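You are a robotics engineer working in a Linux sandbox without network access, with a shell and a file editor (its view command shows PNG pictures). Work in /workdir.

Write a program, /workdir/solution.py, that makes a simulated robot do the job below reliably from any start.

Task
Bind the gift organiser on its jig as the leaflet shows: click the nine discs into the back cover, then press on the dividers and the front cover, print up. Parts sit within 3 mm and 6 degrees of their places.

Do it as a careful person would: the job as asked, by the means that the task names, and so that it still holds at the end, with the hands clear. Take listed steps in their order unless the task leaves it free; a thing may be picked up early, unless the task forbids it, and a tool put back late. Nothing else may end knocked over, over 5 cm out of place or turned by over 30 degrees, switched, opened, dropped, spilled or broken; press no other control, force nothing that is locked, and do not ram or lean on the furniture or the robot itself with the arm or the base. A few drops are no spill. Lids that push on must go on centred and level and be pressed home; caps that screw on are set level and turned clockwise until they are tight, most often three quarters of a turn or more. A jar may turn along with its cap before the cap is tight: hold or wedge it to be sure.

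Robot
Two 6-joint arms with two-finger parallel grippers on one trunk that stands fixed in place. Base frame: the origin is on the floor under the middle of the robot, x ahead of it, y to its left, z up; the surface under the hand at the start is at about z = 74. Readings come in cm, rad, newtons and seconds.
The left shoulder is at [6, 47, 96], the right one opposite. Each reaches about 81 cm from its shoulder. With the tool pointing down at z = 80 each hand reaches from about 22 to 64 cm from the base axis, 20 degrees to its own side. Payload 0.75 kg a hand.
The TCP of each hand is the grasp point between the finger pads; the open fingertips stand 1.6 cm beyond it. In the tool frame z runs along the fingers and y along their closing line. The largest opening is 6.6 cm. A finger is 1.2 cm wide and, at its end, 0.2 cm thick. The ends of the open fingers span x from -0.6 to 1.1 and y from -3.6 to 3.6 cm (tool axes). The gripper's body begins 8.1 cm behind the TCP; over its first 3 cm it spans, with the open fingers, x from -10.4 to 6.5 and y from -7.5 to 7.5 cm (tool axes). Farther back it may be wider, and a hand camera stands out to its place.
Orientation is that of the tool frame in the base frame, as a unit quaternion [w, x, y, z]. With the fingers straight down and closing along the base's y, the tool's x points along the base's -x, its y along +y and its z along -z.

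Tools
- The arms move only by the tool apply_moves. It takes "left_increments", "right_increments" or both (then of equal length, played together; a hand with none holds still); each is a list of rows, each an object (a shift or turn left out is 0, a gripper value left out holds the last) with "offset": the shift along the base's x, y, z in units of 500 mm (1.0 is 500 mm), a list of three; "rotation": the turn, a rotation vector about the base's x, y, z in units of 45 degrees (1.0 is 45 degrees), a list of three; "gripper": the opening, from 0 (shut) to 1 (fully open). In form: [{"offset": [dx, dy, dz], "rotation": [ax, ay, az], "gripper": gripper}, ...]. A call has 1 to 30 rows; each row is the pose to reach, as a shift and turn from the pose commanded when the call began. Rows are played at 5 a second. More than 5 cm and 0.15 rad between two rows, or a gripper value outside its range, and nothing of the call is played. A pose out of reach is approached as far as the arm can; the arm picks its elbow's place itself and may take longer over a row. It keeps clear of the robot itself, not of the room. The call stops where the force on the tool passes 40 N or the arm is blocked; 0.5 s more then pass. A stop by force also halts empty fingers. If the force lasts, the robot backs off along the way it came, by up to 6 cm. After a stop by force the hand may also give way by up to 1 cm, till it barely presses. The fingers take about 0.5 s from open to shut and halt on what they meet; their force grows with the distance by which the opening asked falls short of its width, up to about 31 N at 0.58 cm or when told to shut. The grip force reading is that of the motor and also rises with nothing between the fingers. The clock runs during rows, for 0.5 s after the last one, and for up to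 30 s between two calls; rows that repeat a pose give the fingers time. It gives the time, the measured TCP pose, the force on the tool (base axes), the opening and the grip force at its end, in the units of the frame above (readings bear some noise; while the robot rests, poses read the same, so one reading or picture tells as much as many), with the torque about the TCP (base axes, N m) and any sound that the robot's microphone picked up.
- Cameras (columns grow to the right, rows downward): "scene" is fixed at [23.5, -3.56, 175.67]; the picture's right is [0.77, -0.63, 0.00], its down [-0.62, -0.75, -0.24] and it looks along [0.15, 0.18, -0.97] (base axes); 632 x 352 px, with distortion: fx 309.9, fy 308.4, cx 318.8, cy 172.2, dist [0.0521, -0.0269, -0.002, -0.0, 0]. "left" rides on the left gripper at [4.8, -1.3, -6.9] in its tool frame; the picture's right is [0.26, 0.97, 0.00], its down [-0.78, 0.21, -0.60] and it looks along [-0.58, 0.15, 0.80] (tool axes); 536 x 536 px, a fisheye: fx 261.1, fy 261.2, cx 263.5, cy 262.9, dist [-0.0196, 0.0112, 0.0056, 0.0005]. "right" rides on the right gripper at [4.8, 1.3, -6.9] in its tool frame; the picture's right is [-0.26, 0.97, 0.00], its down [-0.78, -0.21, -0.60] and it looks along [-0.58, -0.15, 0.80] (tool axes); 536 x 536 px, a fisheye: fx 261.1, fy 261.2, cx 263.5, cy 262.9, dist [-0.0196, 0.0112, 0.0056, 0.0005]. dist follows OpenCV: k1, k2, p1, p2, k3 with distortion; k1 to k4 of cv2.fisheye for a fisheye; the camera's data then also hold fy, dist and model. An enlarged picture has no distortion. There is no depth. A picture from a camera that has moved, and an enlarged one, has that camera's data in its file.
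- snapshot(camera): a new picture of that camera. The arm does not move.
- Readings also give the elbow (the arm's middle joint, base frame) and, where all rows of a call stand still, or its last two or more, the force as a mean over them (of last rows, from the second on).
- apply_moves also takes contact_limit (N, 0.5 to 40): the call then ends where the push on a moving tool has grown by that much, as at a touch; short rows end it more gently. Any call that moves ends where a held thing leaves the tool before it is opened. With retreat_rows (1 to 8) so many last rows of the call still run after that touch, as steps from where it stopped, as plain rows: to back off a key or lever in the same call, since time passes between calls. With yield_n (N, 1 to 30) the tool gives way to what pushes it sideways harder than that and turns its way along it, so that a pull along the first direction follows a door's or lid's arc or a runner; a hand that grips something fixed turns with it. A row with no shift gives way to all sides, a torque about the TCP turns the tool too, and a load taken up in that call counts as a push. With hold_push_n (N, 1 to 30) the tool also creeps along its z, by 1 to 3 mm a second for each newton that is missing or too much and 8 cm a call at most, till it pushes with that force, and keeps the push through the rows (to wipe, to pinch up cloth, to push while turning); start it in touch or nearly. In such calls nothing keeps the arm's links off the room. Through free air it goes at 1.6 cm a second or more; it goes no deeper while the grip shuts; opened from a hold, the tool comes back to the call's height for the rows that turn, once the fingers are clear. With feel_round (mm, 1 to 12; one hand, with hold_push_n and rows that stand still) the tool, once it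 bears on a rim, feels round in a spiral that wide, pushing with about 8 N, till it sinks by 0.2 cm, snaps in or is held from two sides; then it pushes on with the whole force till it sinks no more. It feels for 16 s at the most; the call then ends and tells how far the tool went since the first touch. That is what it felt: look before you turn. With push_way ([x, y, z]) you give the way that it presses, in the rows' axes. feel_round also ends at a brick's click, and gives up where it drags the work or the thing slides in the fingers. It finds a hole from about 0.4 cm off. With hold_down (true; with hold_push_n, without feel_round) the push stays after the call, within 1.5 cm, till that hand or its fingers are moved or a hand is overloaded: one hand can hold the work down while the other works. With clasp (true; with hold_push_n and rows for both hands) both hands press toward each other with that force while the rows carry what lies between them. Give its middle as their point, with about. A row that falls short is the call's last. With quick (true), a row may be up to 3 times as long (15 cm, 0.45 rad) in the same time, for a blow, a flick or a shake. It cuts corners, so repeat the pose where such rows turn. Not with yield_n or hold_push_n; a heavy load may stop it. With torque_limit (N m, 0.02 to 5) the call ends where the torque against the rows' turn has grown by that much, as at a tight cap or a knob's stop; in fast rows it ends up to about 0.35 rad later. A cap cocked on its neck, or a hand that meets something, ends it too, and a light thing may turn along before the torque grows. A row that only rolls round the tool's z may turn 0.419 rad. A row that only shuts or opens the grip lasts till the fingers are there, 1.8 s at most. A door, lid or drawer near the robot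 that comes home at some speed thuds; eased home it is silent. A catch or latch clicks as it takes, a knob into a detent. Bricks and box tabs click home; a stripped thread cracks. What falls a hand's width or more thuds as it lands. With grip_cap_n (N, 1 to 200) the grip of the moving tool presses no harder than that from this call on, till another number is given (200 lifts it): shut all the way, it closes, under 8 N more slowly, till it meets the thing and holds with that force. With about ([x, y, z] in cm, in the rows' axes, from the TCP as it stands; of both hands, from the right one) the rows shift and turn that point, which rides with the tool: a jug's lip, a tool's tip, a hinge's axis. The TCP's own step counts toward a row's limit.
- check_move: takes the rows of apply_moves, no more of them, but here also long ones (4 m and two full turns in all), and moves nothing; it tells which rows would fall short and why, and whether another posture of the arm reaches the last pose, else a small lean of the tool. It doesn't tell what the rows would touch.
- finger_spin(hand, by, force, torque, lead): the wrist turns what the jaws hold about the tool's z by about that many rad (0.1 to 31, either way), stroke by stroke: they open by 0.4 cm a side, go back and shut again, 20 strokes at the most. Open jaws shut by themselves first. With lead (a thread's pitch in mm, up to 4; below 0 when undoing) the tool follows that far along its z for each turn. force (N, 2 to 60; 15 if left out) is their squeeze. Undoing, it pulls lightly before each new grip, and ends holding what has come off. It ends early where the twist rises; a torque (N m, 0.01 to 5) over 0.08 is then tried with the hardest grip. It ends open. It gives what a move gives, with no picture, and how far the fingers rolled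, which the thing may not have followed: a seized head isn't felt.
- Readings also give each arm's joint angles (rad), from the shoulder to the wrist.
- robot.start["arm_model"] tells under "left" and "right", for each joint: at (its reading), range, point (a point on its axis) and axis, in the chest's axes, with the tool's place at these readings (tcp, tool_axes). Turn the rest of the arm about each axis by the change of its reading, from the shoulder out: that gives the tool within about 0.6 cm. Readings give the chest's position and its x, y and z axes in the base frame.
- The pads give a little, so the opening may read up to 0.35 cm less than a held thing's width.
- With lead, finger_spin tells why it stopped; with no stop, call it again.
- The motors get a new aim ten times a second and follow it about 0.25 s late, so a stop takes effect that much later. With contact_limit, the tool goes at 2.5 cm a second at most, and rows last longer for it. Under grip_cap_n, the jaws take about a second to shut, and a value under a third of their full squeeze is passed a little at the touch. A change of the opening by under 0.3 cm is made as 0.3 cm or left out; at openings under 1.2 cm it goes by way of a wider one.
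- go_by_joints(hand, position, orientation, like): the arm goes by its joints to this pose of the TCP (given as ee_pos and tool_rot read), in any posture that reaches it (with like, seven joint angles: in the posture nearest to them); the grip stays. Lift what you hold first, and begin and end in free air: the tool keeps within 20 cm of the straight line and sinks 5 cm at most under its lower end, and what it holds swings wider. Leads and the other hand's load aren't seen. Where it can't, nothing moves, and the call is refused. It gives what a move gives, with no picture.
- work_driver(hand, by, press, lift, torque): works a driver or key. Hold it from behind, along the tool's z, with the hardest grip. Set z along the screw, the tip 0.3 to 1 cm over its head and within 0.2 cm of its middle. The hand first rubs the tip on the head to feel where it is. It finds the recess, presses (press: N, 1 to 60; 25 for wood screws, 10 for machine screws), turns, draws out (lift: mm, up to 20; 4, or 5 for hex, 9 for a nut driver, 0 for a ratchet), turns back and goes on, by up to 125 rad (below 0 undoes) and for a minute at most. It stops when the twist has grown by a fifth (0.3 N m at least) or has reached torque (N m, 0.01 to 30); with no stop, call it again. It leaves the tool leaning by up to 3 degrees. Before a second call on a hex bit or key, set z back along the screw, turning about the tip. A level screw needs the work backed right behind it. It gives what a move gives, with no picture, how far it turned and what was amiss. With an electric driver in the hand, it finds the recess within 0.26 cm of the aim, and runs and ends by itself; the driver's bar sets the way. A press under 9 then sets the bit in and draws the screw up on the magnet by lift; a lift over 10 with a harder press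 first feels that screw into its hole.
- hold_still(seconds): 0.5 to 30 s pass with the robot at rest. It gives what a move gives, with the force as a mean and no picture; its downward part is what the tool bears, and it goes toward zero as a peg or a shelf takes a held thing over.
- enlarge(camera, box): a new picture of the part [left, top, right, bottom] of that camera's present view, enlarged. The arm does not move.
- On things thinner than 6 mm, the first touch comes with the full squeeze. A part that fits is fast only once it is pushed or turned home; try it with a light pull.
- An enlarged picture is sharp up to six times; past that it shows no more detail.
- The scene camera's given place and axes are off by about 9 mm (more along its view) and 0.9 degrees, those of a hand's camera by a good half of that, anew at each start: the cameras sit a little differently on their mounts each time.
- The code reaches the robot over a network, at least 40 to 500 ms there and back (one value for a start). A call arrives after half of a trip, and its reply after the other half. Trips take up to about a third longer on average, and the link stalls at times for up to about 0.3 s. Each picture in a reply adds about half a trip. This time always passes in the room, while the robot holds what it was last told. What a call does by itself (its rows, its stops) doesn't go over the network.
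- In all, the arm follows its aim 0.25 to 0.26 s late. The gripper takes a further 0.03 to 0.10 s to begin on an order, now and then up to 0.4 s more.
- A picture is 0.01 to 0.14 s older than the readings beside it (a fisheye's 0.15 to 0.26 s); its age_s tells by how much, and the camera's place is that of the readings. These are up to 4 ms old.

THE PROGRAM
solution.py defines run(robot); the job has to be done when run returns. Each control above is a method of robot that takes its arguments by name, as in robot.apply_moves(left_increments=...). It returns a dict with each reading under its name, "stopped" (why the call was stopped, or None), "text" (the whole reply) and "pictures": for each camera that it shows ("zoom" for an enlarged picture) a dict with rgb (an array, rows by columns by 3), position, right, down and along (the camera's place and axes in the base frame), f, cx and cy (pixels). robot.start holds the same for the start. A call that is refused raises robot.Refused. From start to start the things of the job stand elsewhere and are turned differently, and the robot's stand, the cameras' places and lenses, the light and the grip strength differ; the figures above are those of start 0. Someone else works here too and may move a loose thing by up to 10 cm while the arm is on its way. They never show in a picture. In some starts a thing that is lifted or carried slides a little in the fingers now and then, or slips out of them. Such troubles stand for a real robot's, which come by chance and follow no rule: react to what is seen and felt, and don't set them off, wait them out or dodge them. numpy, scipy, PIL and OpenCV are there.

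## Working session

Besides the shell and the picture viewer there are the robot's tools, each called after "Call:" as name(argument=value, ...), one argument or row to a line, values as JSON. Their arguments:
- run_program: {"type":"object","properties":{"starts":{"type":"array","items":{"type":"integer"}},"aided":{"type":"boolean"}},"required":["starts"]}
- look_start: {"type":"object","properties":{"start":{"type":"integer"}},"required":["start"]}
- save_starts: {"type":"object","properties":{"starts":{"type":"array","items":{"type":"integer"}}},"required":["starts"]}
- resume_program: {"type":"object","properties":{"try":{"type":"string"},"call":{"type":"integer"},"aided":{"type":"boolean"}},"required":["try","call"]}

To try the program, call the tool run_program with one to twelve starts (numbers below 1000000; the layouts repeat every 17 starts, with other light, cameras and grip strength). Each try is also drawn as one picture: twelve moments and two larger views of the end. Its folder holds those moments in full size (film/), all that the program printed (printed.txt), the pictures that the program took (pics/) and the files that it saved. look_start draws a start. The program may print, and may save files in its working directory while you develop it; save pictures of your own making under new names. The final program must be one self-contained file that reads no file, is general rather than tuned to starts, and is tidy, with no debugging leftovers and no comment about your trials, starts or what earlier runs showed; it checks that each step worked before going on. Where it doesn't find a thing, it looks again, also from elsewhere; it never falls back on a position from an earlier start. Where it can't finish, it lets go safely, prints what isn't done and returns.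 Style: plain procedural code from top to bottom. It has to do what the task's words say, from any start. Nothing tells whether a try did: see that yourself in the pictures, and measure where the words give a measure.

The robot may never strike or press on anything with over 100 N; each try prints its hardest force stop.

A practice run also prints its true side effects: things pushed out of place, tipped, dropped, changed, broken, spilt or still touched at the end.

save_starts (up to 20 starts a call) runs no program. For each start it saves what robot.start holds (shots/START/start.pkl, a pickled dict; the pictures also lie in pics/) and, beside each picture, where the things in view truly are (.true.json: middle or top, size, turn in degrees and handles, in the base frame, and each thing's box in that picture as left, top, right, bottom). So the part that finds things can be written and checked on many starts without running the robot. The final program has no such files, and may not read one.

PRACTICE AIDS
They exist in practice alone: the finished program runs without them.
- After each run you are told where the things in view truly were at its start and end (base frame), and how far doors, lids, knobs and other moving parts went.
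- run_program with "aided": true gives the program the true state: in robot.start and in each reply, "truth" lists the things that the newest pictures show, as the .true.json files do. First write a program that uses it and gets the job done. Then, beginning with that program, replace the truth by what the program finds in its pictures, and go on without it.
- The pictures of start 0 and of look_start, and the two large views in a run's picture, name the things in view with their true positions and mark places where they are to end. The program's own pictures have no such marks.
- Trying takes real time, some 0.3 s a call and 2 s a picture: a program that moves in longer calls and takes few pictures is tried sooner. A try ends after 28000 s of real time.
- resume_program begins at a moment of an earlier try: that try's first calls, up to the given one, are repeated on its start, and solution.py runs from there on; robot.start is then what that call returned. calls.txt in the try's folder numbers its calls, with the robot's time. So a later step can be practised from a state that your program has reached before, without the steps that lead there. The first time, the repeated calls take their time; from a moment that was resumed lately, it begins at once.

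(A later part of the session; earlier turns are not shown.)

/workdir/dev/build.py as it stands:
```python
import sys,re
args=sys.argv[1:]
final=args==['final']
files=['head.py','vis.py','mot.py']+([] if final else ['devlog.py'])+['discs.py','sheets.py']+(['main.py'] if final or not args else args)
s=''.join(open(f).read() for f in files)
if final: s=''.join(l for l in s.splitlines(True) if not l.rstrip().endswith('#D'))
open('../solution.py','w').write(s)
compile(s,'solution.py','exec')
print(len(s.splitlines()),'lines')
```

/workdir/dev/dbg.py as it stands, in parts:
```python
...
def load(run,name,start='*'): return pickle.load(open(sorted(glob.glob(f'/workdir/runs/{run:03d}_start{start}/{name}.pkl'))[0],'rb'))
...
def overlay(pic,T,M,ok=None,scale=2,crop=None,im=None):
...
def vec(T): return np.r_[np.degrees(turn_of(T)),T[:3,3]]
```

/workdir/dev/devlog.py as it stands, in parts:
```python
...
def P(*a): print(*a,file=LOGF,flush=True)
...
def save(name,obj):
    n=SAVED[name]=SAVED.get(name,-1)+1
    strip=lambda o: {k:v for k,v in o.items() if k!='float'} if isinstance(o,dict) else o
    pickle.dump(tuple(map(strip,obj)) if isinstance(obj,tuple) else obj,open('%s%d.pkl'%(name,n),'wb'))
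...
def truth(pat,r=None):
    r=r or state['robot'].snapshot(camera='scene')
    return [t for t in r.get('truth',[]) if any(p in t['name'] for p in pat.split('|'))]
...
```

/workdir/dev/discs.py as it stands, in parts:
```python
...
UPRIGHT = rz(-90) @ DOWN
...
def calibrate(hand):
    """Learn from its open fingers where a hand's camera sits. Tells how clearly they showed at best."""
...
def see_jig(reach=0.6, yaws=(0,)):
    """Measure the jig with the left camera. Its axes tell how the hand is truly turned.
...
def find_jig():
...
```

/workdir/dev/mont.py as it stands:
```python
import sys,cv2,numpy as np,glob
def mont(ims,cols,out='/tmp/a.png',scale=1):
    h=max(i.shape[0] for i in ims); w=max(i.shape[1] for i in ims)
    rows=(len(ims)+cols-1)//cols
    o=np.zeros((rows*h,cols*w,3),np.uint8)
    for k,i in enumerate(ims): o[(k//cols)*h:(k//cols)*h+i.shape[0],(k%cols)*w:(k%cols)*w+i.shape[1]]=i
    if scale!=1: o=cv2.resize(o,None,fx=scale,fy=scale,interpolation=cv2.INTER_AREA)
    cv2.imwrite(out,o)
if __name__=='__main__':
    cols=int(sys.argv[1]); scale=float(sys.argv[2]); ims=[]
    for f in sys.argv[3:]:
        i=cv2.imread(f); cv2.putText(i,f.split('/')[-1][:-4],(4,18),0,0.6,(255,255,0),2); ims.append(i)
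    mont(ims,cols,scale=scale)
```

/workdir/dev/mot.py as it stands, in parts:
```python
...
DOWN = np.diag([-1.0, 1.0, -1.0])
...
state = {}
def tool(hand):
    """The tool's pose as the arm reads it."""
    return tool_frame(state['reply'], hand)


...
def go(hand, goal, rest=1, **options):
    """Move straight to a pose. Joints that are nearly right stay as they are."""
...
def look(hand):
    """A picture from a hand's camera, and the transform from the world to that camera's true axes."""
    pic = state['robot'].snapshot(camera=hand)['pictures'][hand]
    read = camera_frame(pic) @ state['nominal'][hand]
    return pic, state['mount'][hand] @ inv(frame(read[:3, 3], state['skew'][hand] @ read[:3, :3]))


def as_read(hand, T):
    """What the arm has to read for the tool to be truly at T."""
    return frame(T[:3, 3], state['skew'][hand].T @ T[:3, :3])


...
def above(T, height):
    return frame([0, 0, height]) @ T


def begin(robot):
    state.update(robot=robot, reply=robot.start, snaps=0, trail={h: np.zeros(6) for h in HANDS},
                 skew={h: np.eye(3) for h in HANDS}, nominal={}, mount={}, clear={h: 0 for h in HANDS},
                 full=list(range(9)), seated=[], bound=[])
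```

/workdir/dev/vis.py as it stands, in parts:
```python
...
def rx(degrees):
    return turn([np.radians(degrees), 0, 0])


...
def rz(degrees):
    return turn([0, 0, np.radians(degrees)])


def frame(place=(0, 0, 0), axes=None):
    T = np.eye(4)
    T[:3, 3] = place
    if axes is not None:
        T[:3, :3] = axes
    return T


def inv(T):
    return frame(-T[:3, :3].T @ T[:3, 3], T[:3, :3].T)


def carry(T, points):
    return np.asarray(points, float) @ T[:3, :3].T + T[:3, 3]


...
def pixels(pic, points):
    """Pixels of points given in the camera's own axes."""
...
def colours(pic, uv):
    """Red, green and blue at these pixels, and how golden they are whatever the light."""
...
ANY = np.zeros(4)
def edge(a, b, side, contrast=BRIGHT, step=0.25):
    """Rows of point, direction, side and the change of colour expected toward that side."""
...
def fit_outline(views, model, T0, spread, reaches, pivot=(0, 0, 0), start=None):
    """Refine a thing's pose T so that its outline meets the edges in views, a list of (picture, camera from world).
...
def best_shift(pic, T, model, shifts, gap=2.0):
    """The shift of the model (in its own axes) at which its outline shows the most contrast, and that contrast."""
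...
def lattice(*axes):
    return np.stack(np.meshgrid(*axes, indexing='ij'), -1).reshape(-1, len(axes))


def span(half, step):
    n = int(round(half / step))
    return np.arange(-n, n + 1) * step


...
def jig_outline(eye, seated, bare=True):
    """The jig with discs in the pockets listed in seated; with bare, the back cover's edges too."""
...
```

View /tmp/a.png

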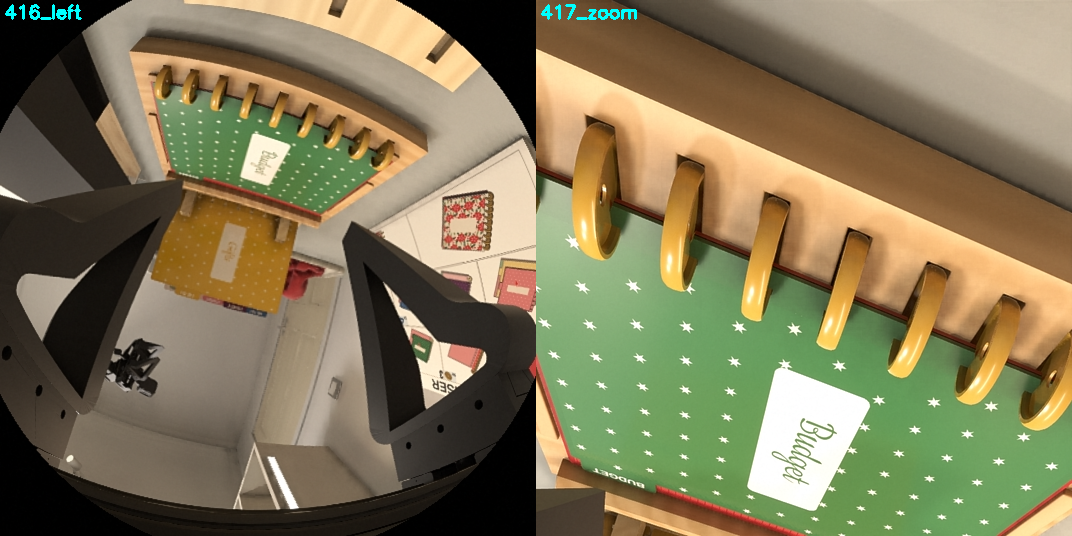

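```bash
cd /workdir/dev; cat e6.py e7.py dbg.py; ls ../runs/013_start8 ../runs/013_start8/pics ../runs/010*/ ../shots; python3 - <<'E'
import json
d=json.load(open('/workdir/shots/8/pics/000_scene.true.json'))
for t in (d if isinstance(d,list) else d.get('things',d)):
    if 'disc' not in t['name'] or 'holder' in t['name']: print(t)
E
```

```text
def sheet_truth(name):
    t=truth(name)[0]; P('   T',t)
    return t
def shots(tag):
    r=state['robot'].snapshot(camera='left'); ptruth('green',r)
def run(robot):
    restore(robot,'/workdir/runs/012_start8/state0.pkl')
    J=state['jig']
    go('left',as_read('left',J@frame([0,11,11],rx(-25)@UPRIGHT)),grip=6.6)
    t=sheet_truth('green')
    S=frame(np.array(t['centre'])-[0,0,9.5],rz(t['yaw']-90)@rx(-90))
    G=frame([-8,-16.7,0],rz(-45)@rx(90)@DOWN)
    h='right'
    go(h,above(S@G,16),rest=2); pic,C=look(h); save('sorter',(pic,C,S))
    go(h,above(S@G,8),grip=2.0,rest=2); pic,C=look(h); save('sorter',(pic,C,S))
    come_down(h,S@G,(6.5,5)); trim(h,above(S@G,5),(.2,.15)); pic,C=look(h); save('sorter',(pic,C,S))
    come_down(h,S@G,(2,0)); pic,C=look(h); save('sorter',(pic,C,S))
    set_grip(h,0)
    go(h,above(S@G,3),pace=1); go(h,above(S@G,21.5)); pic,C=look(h); save('sorter',(pic,C,S)); sheet_truth('green')
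    R=rx(-58)@G[:3,:3]
    go(h,frame(tool(h)[:3,3],R))
    go(h,frame([J[0,3]-8,-7,112],R))
    Jt=frame([39.4,17.75,76.57])
    for z in (7,4):
        go(h,Jt@frame([0,-.45,z],rx(-58))@G,rest=2)
        pic,C=look('left'); save('over',(pic,C@J)); sheet_truth('green')
    zoom_at('left',pic,C,J[:3,3]+[-8,0,3],70)
    save_state(); robot.snapshot(camera='right')
def run(robot):
    restore(robot,'/workdir/runs/013_start8/state0.pkl')
    J=state['jig']; h='right'
    go('left',as_read('left',J@frame([0,9,13],rx(-45)@UPRIGHT)),grip=6.6,rest=2)
    def see(z=True):
        pic,C=look('left'); save('over',(pic,C@J)); r=zoom_at('left',pic,C,J[:3,3]+[0,-1,2],75); ptruth('green',r)
    see()
    T0=tool(h)
    for dx in (0,.4):
        T=frame([dx,-.6,0])@T0
        for z in (-.5,-1.2,-1.8,-2.4,-3,-3.6):
            go(h,above(T,z),rest=2)
            if dx: trim(h,above(T,z),(.1,.1),2)
            if push(h)>11: break
        see()
        if not dx: go(h,above(T,1)); go(h,frame([.4,0,0])@above(T,.3))
    save_state()
from vis import *
import pickle,glob,json
from mont import mont
np.set_printoptions(precision=3, suppress=True, linewidth=160)
def load(run,name,start='*'): return pickle.load(open(sorted(glob.glob(f'/workdir/runs/{run:03d}_start{start}/{name}.pkl'))[0],'rb'))
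def shot(i): return pickle.load(open(f'/workdir/shots/{i}/start.pkl','rb'))
def overlay(pic,T,M,ok=None,scale=2,crop=None,im=None):
    if im is None: im=cv2.resize(np.ascontiguousarray(pic['rgb'][...,::-1]),None,fx=scale,fy=scale,interpolation=cv2.INTER_CUBIC)
    uv=pixels(pic,carry(T,M[:,:3]))
    for k,p in enumerate(uv):
        if np.all(np.abs(p)<2000):
            q=(p+0.5)*scale-0.5
            cv2.circle(im,(int(round(q[0])),int(round(q[1]))),1,(0,255,0) if ok is None or ok[k] else (255,0,255),-1)
    if crop: im=im[crop[1]*scale:crop[3]*scale,crop[0]*scale:crop[2]*scale]
    return im
def vec(T): return np.r_[np.degrees(turn_of(T)),T[:3,3]]
../runs/010_start13/:
calls.txt
film
film.png
log.txt
pics
printed.txt
right0.pkl
right1.pkl
scene0.pkl
solution.py
wide0.pkl
wide1.pkl
wide2.pkl

../runs/010_start3/:
calls.txt
film
film.png
log.txt
pics
printed.txt
right0.pkl
right1.pkl
scene0.pkl
solution.py
wide0.pkl
wide1.pkl
wide2.pkl

../runs/010_start8/:
calls.txt
film
film.png
log.txt
pics
printed.txt
right0.pkl
right1.pkl
scene0.pkl
solution.py
wide0.pkl
wide1.pkl
wide2.pkl

../runs/013_start8:
calls.txt
film
film.png
log.txt
over0.pkl
over1.pkl
pics
printed.txt
solution.py
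sorter0.pkl
sorter1.pkl
sorter2.pkl
sorter3.pkl
sorter4.pkl
state0.pkl

../runs/013_start8/pics:
303_scene.json
303_scene.png
305_right.json
305_right.png
307_right.json
307_right.png
310_right.json
310_right.png
313_right.json
313_right.png
317_right.json
317_right.png
318_scene.json
318_scene.png
322_left.json
322_left.png
323_scene.json
323_scene.png
325_left.json
325_left.png
326_scene.json
326_scene.png
327_zoom.json
327_zoom.png
328_right.json
328_right.png

../shots:
0
1
10
11
12
13
14
15
16
2
3
4
5
6
7
8
9
{'name': 'green budget divider', 'centre': [39.4, -19.9, 84.7], 'size': [19.0, 23.5, 0.2], 'yaw': 90.0, 'tilt': 91, 'foot_top_z': [75.2, 94.2], 'box': [402, 191, 454, 249]}
{'name': 'yellow gifts divider', 'centre': [39.4, -10.9, 84.7], 'size': [19.0, 23.5, 0.2], 'yaw': 90.0, 'tilt': 91, 'foot_top_z': [75.2, 94.2], 'box': [358, 167, 426, 247]}
{'name': 'pink cards divider', 'centre': [39.4, -22.9, 84.7], 'size': [19.0, 23.5, 0.2], 'yaw': 90.0, 'tilt': 91, 'foot_top_z': [75.2, 94.2], 'box': [408, 199, 464, 259]}
{'name': 'purple party divider', 'centre': [39.4, -13.9, 84.7], 'size': [19.0, 23.5, 0.2], 'yaw': 90.0, 'tilt': 91, 'foot_top_z': [75.2, 94.2], 'box': [367, 175, 435, 254]}
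{'name': 'blue menu divider', 'centre': [39.4, -16.9, 84.7], 'size': [19.0, 23.5, 0.2], 'yaw': 90.0, 'tilt': 91, 'foot_top_z': [75.2, 94.2], 'box': [375, 183, 445, 262]}
{'name': 'floral front cover', 'centre': [39.4, -26.0, 84.7], 'size': [19.0, 24.1, 0.2], 'yaw': -90.0, 'tilt': 90, 'foot_top_z': [75.2, 94.2], 'box': [402, 205, 477, 283]}
{'name': 'red check back cover', 'centre': [39.4, 7.8, 76.7], 'size': [19.0, 24.1, 0.2], 'yaw': -90.0, 'tilt': 0, 'foot_top_z': [76.6, 76.7], 'box': [285, 124, 390, 224]}
```

```bash
cd /workdir/dev; python3 mont.py 3 1 ../runs/013_start8/pics/{305,307,310,313,317,328}_right.png
```

```text
(no output)
```

View /tmp/a.png

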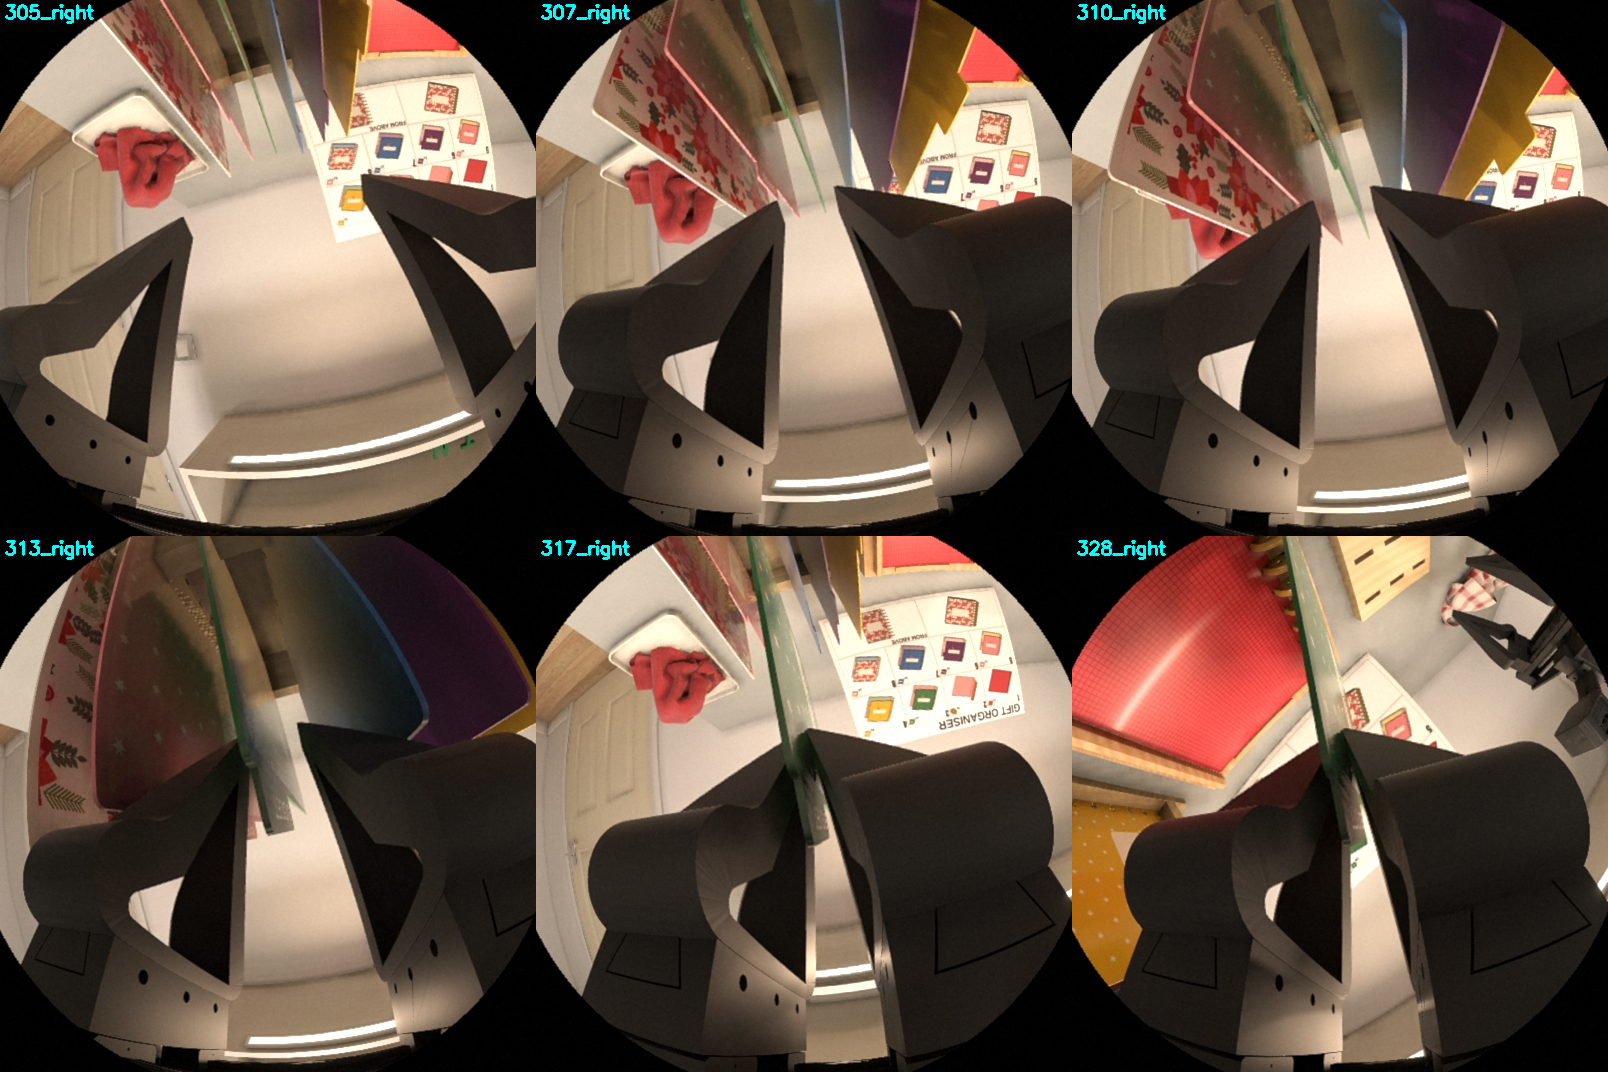

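```bash
cd /workdir/dev; cat e4.py; python3 - <<'E'
from dbg import *
ims=[]
for s in (3,8,13):
    for n in ('right0','right1'):
        o=load(10,n,s); pic=o[0] if isinstance(o,tuple) else o
        print(s,n,pic['position'],pic['along'])
        ims.append(np.ascontiguousarray(pic['rgb'][...,::-1]))
mont(ims,3)
E
```

```text
def run(robot):
    begin(robot); h='left'
    R=rz(-90)@DOWN
    go('right',frame([32,-38,110],DOWN))
    robot.snapshot(camera='right')
    for p in ([42,14,102],[42,32,102]):
        go(h,frame(p,R),rest=2)
        r=robot.snapshot(camera=h); save('wide',(r['pictures'][h],tool(h),r.get('truth')))
    r=robot.snapshot(camera='scene'); save('scene',(r['pictures']['scene'],r.get('truth')))
    go(h,frame([42,16,104],rx(-25)@R),rest=2)
    r=robot.snapshot(camera=h); save('wide',(r['pictures'][h],tool(h),r.get('truth')))
    go('right',frame([36,-16,108],ry(-30)@DOWN),rest=2)
    r=robot.snapshot(camera='right'); save('right',(r['pictures']['right'],tool('right'),r.get('truth')))
    go('right',frame([36,-16,108],DOWN),rest=2)
    r=robot.snapshot(camera='right'); save('right',(r['pictures']['right'],tool('right'),r.get('truth')))
3 right0 [ 28.07 -15.02 111.54] [ 0.904 -0.16  -0.396]
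3 right1 [ 31.12 -14.63 114.94] [ 0.579 -0.161 -0.799]
8 right0 [ 27.78 -14.8  111.61] [ 0.905 -0.156 -0.395]
8 right1 [ 31.23 -14.65 114.91] [ 0.571 -0.161 -0.805]
13 right0 [ 28.46 -14.57 110.57] [ 0.889 -0.165 -0.427]
13 right1 [ 31.37 -14.65 114.93] [ 0.576 -0.158 -0.802]
```

View /tmp/a.png

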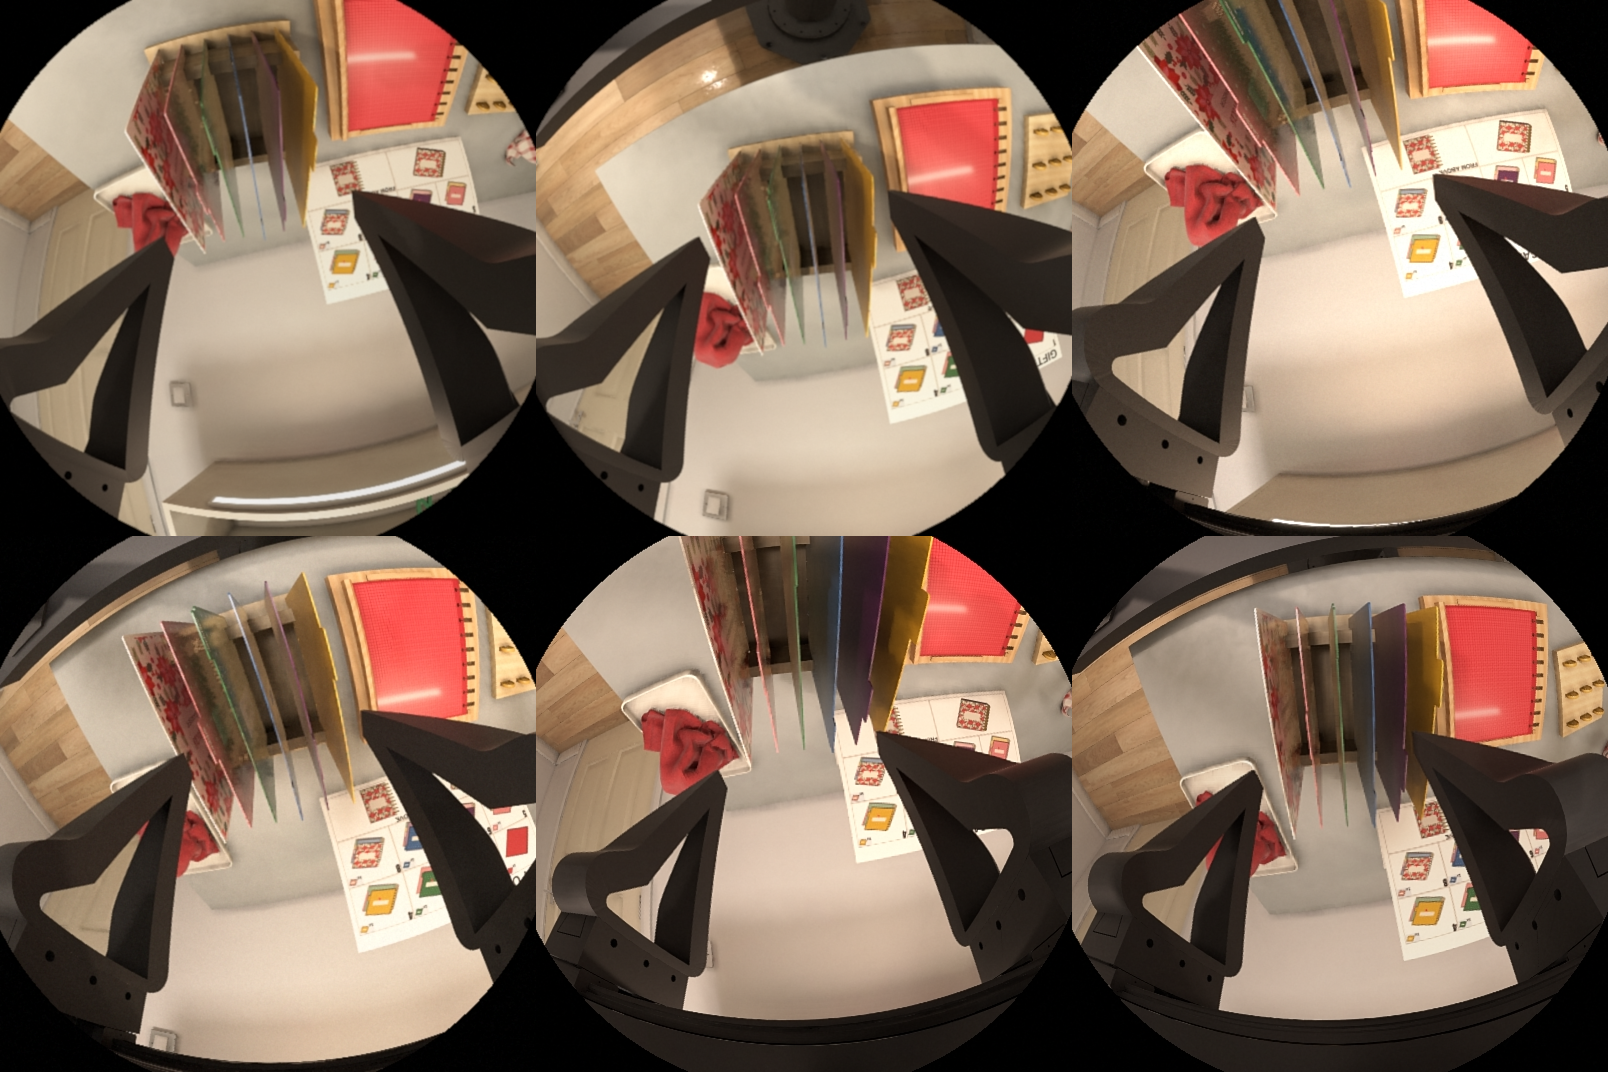

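```bash
cd /workdir/dev; ls ../runs/014_start8/pics ../runs/015_start8/pics | tr '\n' ' '; python3 mont.py 3 1 $(ls ../runs/014_start8/pics/*_left.png ../runs/014_start8/pics/*_zoom.png | sort)
```

```text
../runs/014_start8/pics: 330_right.json 330_right.png 333_left.json 333_left.png 334_zoom.json 334_zoom.png 342_left.json 342_left.png 343_zoom.json 343_zoom.png 363_left.json 363_left.png 364_zoom.json 364_zoom.png  ../runs/015_start8/pics: 344_zoom.json 344_zoom.png 348_left.json 348_left.png 349_zoom.json 349_zoom.png 352_scene.json 352_scene.png 354_scene.json 354_scene.png 356_scene.json 356_scene.png 358_scene.json 358_scene.png 359_left.json 359_left.png 360_zoom.json 360_zoom.png 362_scene.json 362_scene.png 364_left.json 364_left.png 365_zoom.json 365_zoom.png 379_scene.json 379_scene.png 391_scene.json 391_scene.png 405_scene.json 405_scene.png 408_left.json 408_left.png 409_zoom.json 409_zoom.png 
```

View /tmp/a.png

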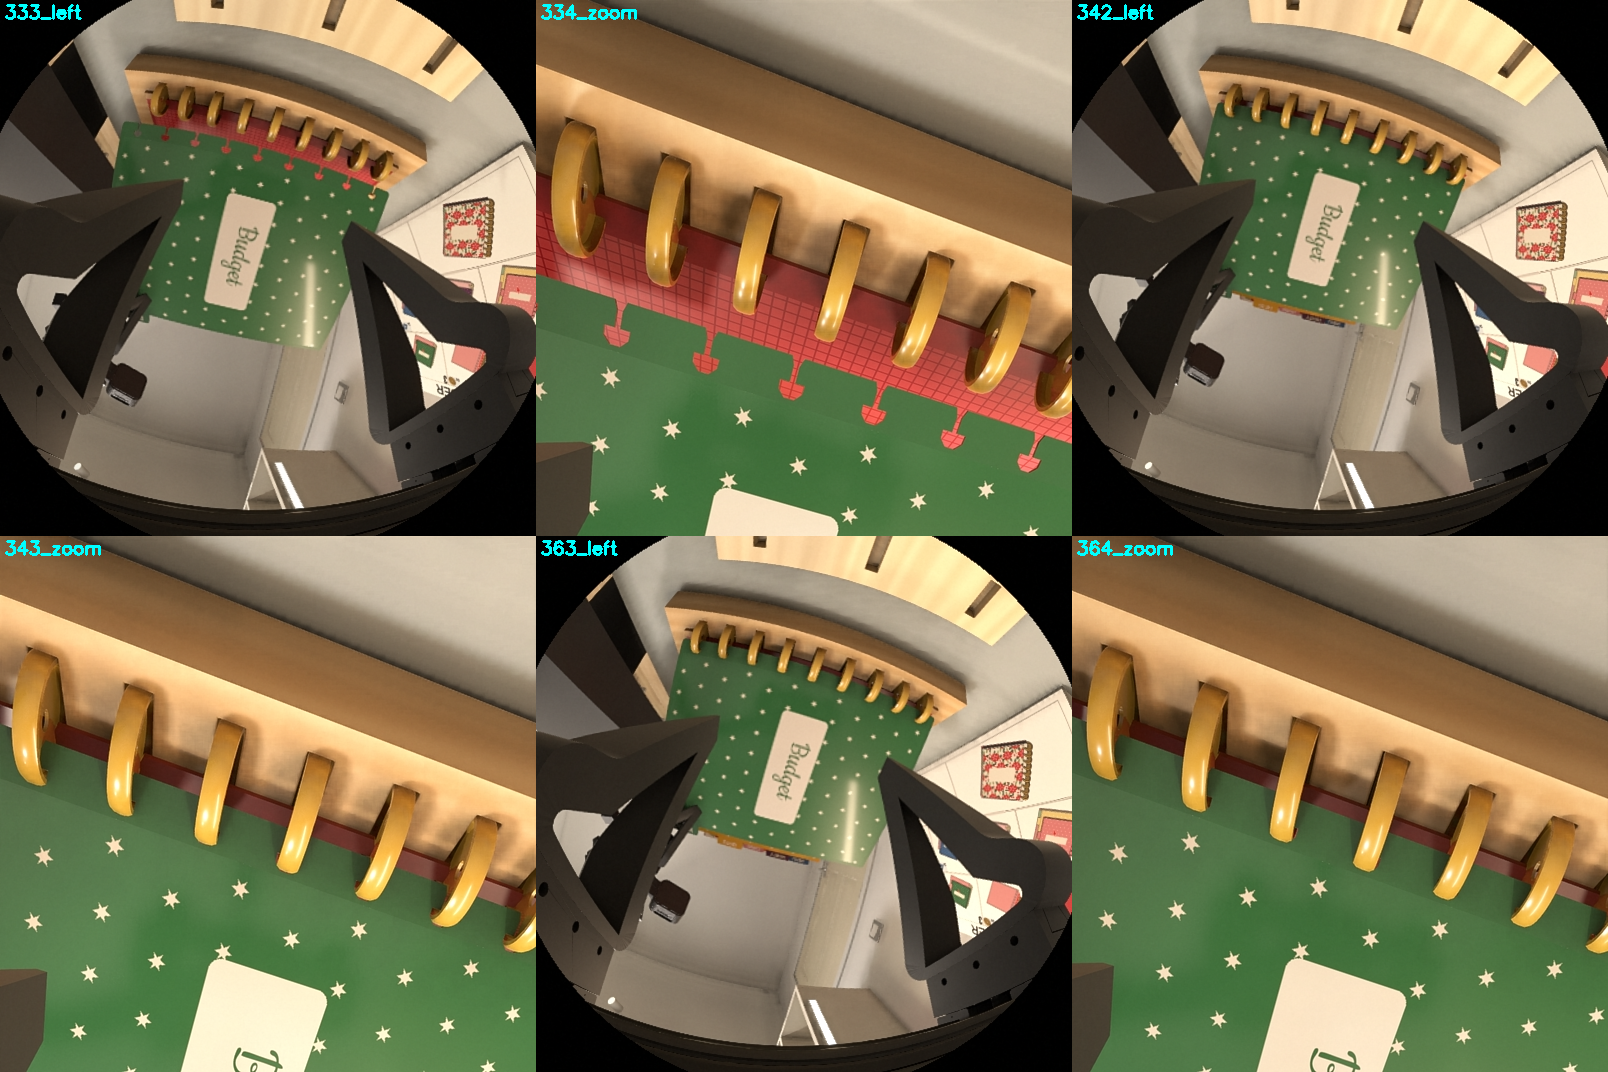

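```bash
cd /workdir/dev; cat > t.py <<'E'
from dbg import *
pic,CJ=load(14,'over0')
discs=list(range(9))
T,on=fit_outline([(pic,CJ)],lambda T: jig_outline(inv(CJ@T)[:3,3],discs,False),np.eye(4),[2,2,3,2,2,2],[8,5,3,2,2])
print(vec(T),on.mean()); CJ=CJ@T
def outline(w=11.75,h=18):
    return np.vstack([edge((-w+.6,0,.1),(w-.6,0,.1),(0,1,0),ANY,.3),edge((-w+.6,-h,.1),(w-.6,-h,.1),(0,1,0),ANY,.3)]+[edge((s*w,-.6,.1),(s*w,-h+.6,.1),(1,0,0),ANY,.3) for s in(-1,1)])
S0=frame([0,-.45,4],rx(-58))
M=outline()
st,sc=best_shift(pic,CJ@S0,M,lattice(span(2,.2),span(2,.2),span(2,.5))); print(st,sc)
S,on=fit_outline([(pic,CJ)],M,S0,[3,3,3,2,2,2],[8,5,3,2,2],start=S0@frame(st)); print(vec(S),on.mean())
def rect(pic,T,x0,x1,y0,y1,res=30,z=.1):
    xs,ys=np.arange(x0,x1,1/res),np.arange(y1,y0,-1/res)
    g=lattice(ys,xs,[z])[:,[1,0,2]].reshape(len(ys),len(xs),3)
    return colours(pic,pixels(pic,carry(T,g)))[...,2::-1].astype(np.uint8).copy()
r=rect(pic,CJ@S,-13,13,-20,2)
for x in range(-12,13,2): cv2.line(r,((x+13)*30,0),((x+13)*30,12),(255,255,0),1)
for y in range(-18,2,2): cv2.line(r,(0,(2-y)*30),(12,(2-y)*30),(255,255,0),1)
mont([overlay(pic,CJ@S,M,on[0],scale=2,crop=(80,40,480,380)),r],2)
E
python3 t.py
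```

```text
[-0.899 -3.234  0.071  0.772 -0.363  0.217] 0.990909090909091
[-0.6  0.8  0. ] 0.6130653750337907
[-56.35    0.548   0.515  -0.68    0.156   3.468] 0.676923076923077
```

View /tmp/a.png

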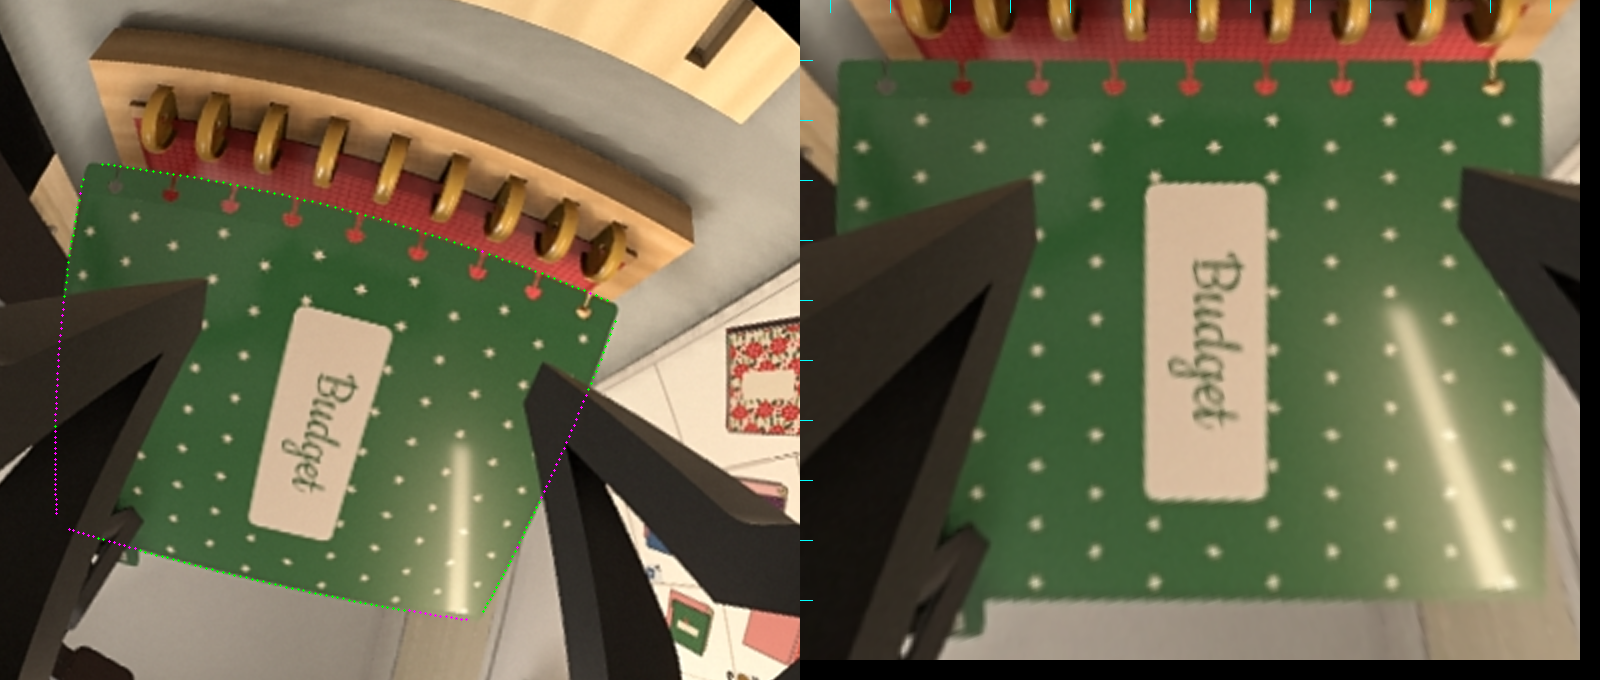

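```bash
cd /workdir/dev
cat > e10.py <<'E'
NAMES=['yellow','purple','blue','green','pink','floral']
def run(robot):
    begin(robot)
    tr=truth('divider|cover')
    go('right',frame([32,-38,110],DOWN)); calibrate('right')
    tr+=truth('divider|cover'); tr={t['name'].split()[0]:t for t in tr}
    find_jig(); J=state['jig']
    go('left',as_read('left',J@frame([0,9,13],rx(-45)@UPRIGHT)),rest=2)
    state['seated']=[]
    v=see_jig(1.2); pic,C=look('left'); save('front',(pic,C,state['jig'],tr,bool(v)))
    G=frame([-8,-16.7,0],rz(-45)@rx(90)@DOWN); h='right'
    for n,name in enumerate(['floral','green','yellow']):
        t=tr[name]; yaw=(t['yaw']%180)-90
        S=frame(np.array(t['centre'])-[0,0,9.5],rz(yaw)@rx(-90))
        L=S@G@frame([0,0,-7])
        if n==0: go(h,above(L,7))
        go(h,above(L,2)); go(h,L,rest=2); pic,C=look(h); save('edge',(pic,C,name,tr,tool(h),L,state['mount'][h]))
        P('miss',vec(inv(L)@tool(h)))
    go(h,above(L,7))
E
python3 build.py e10.py
```

```text
698 lines
```

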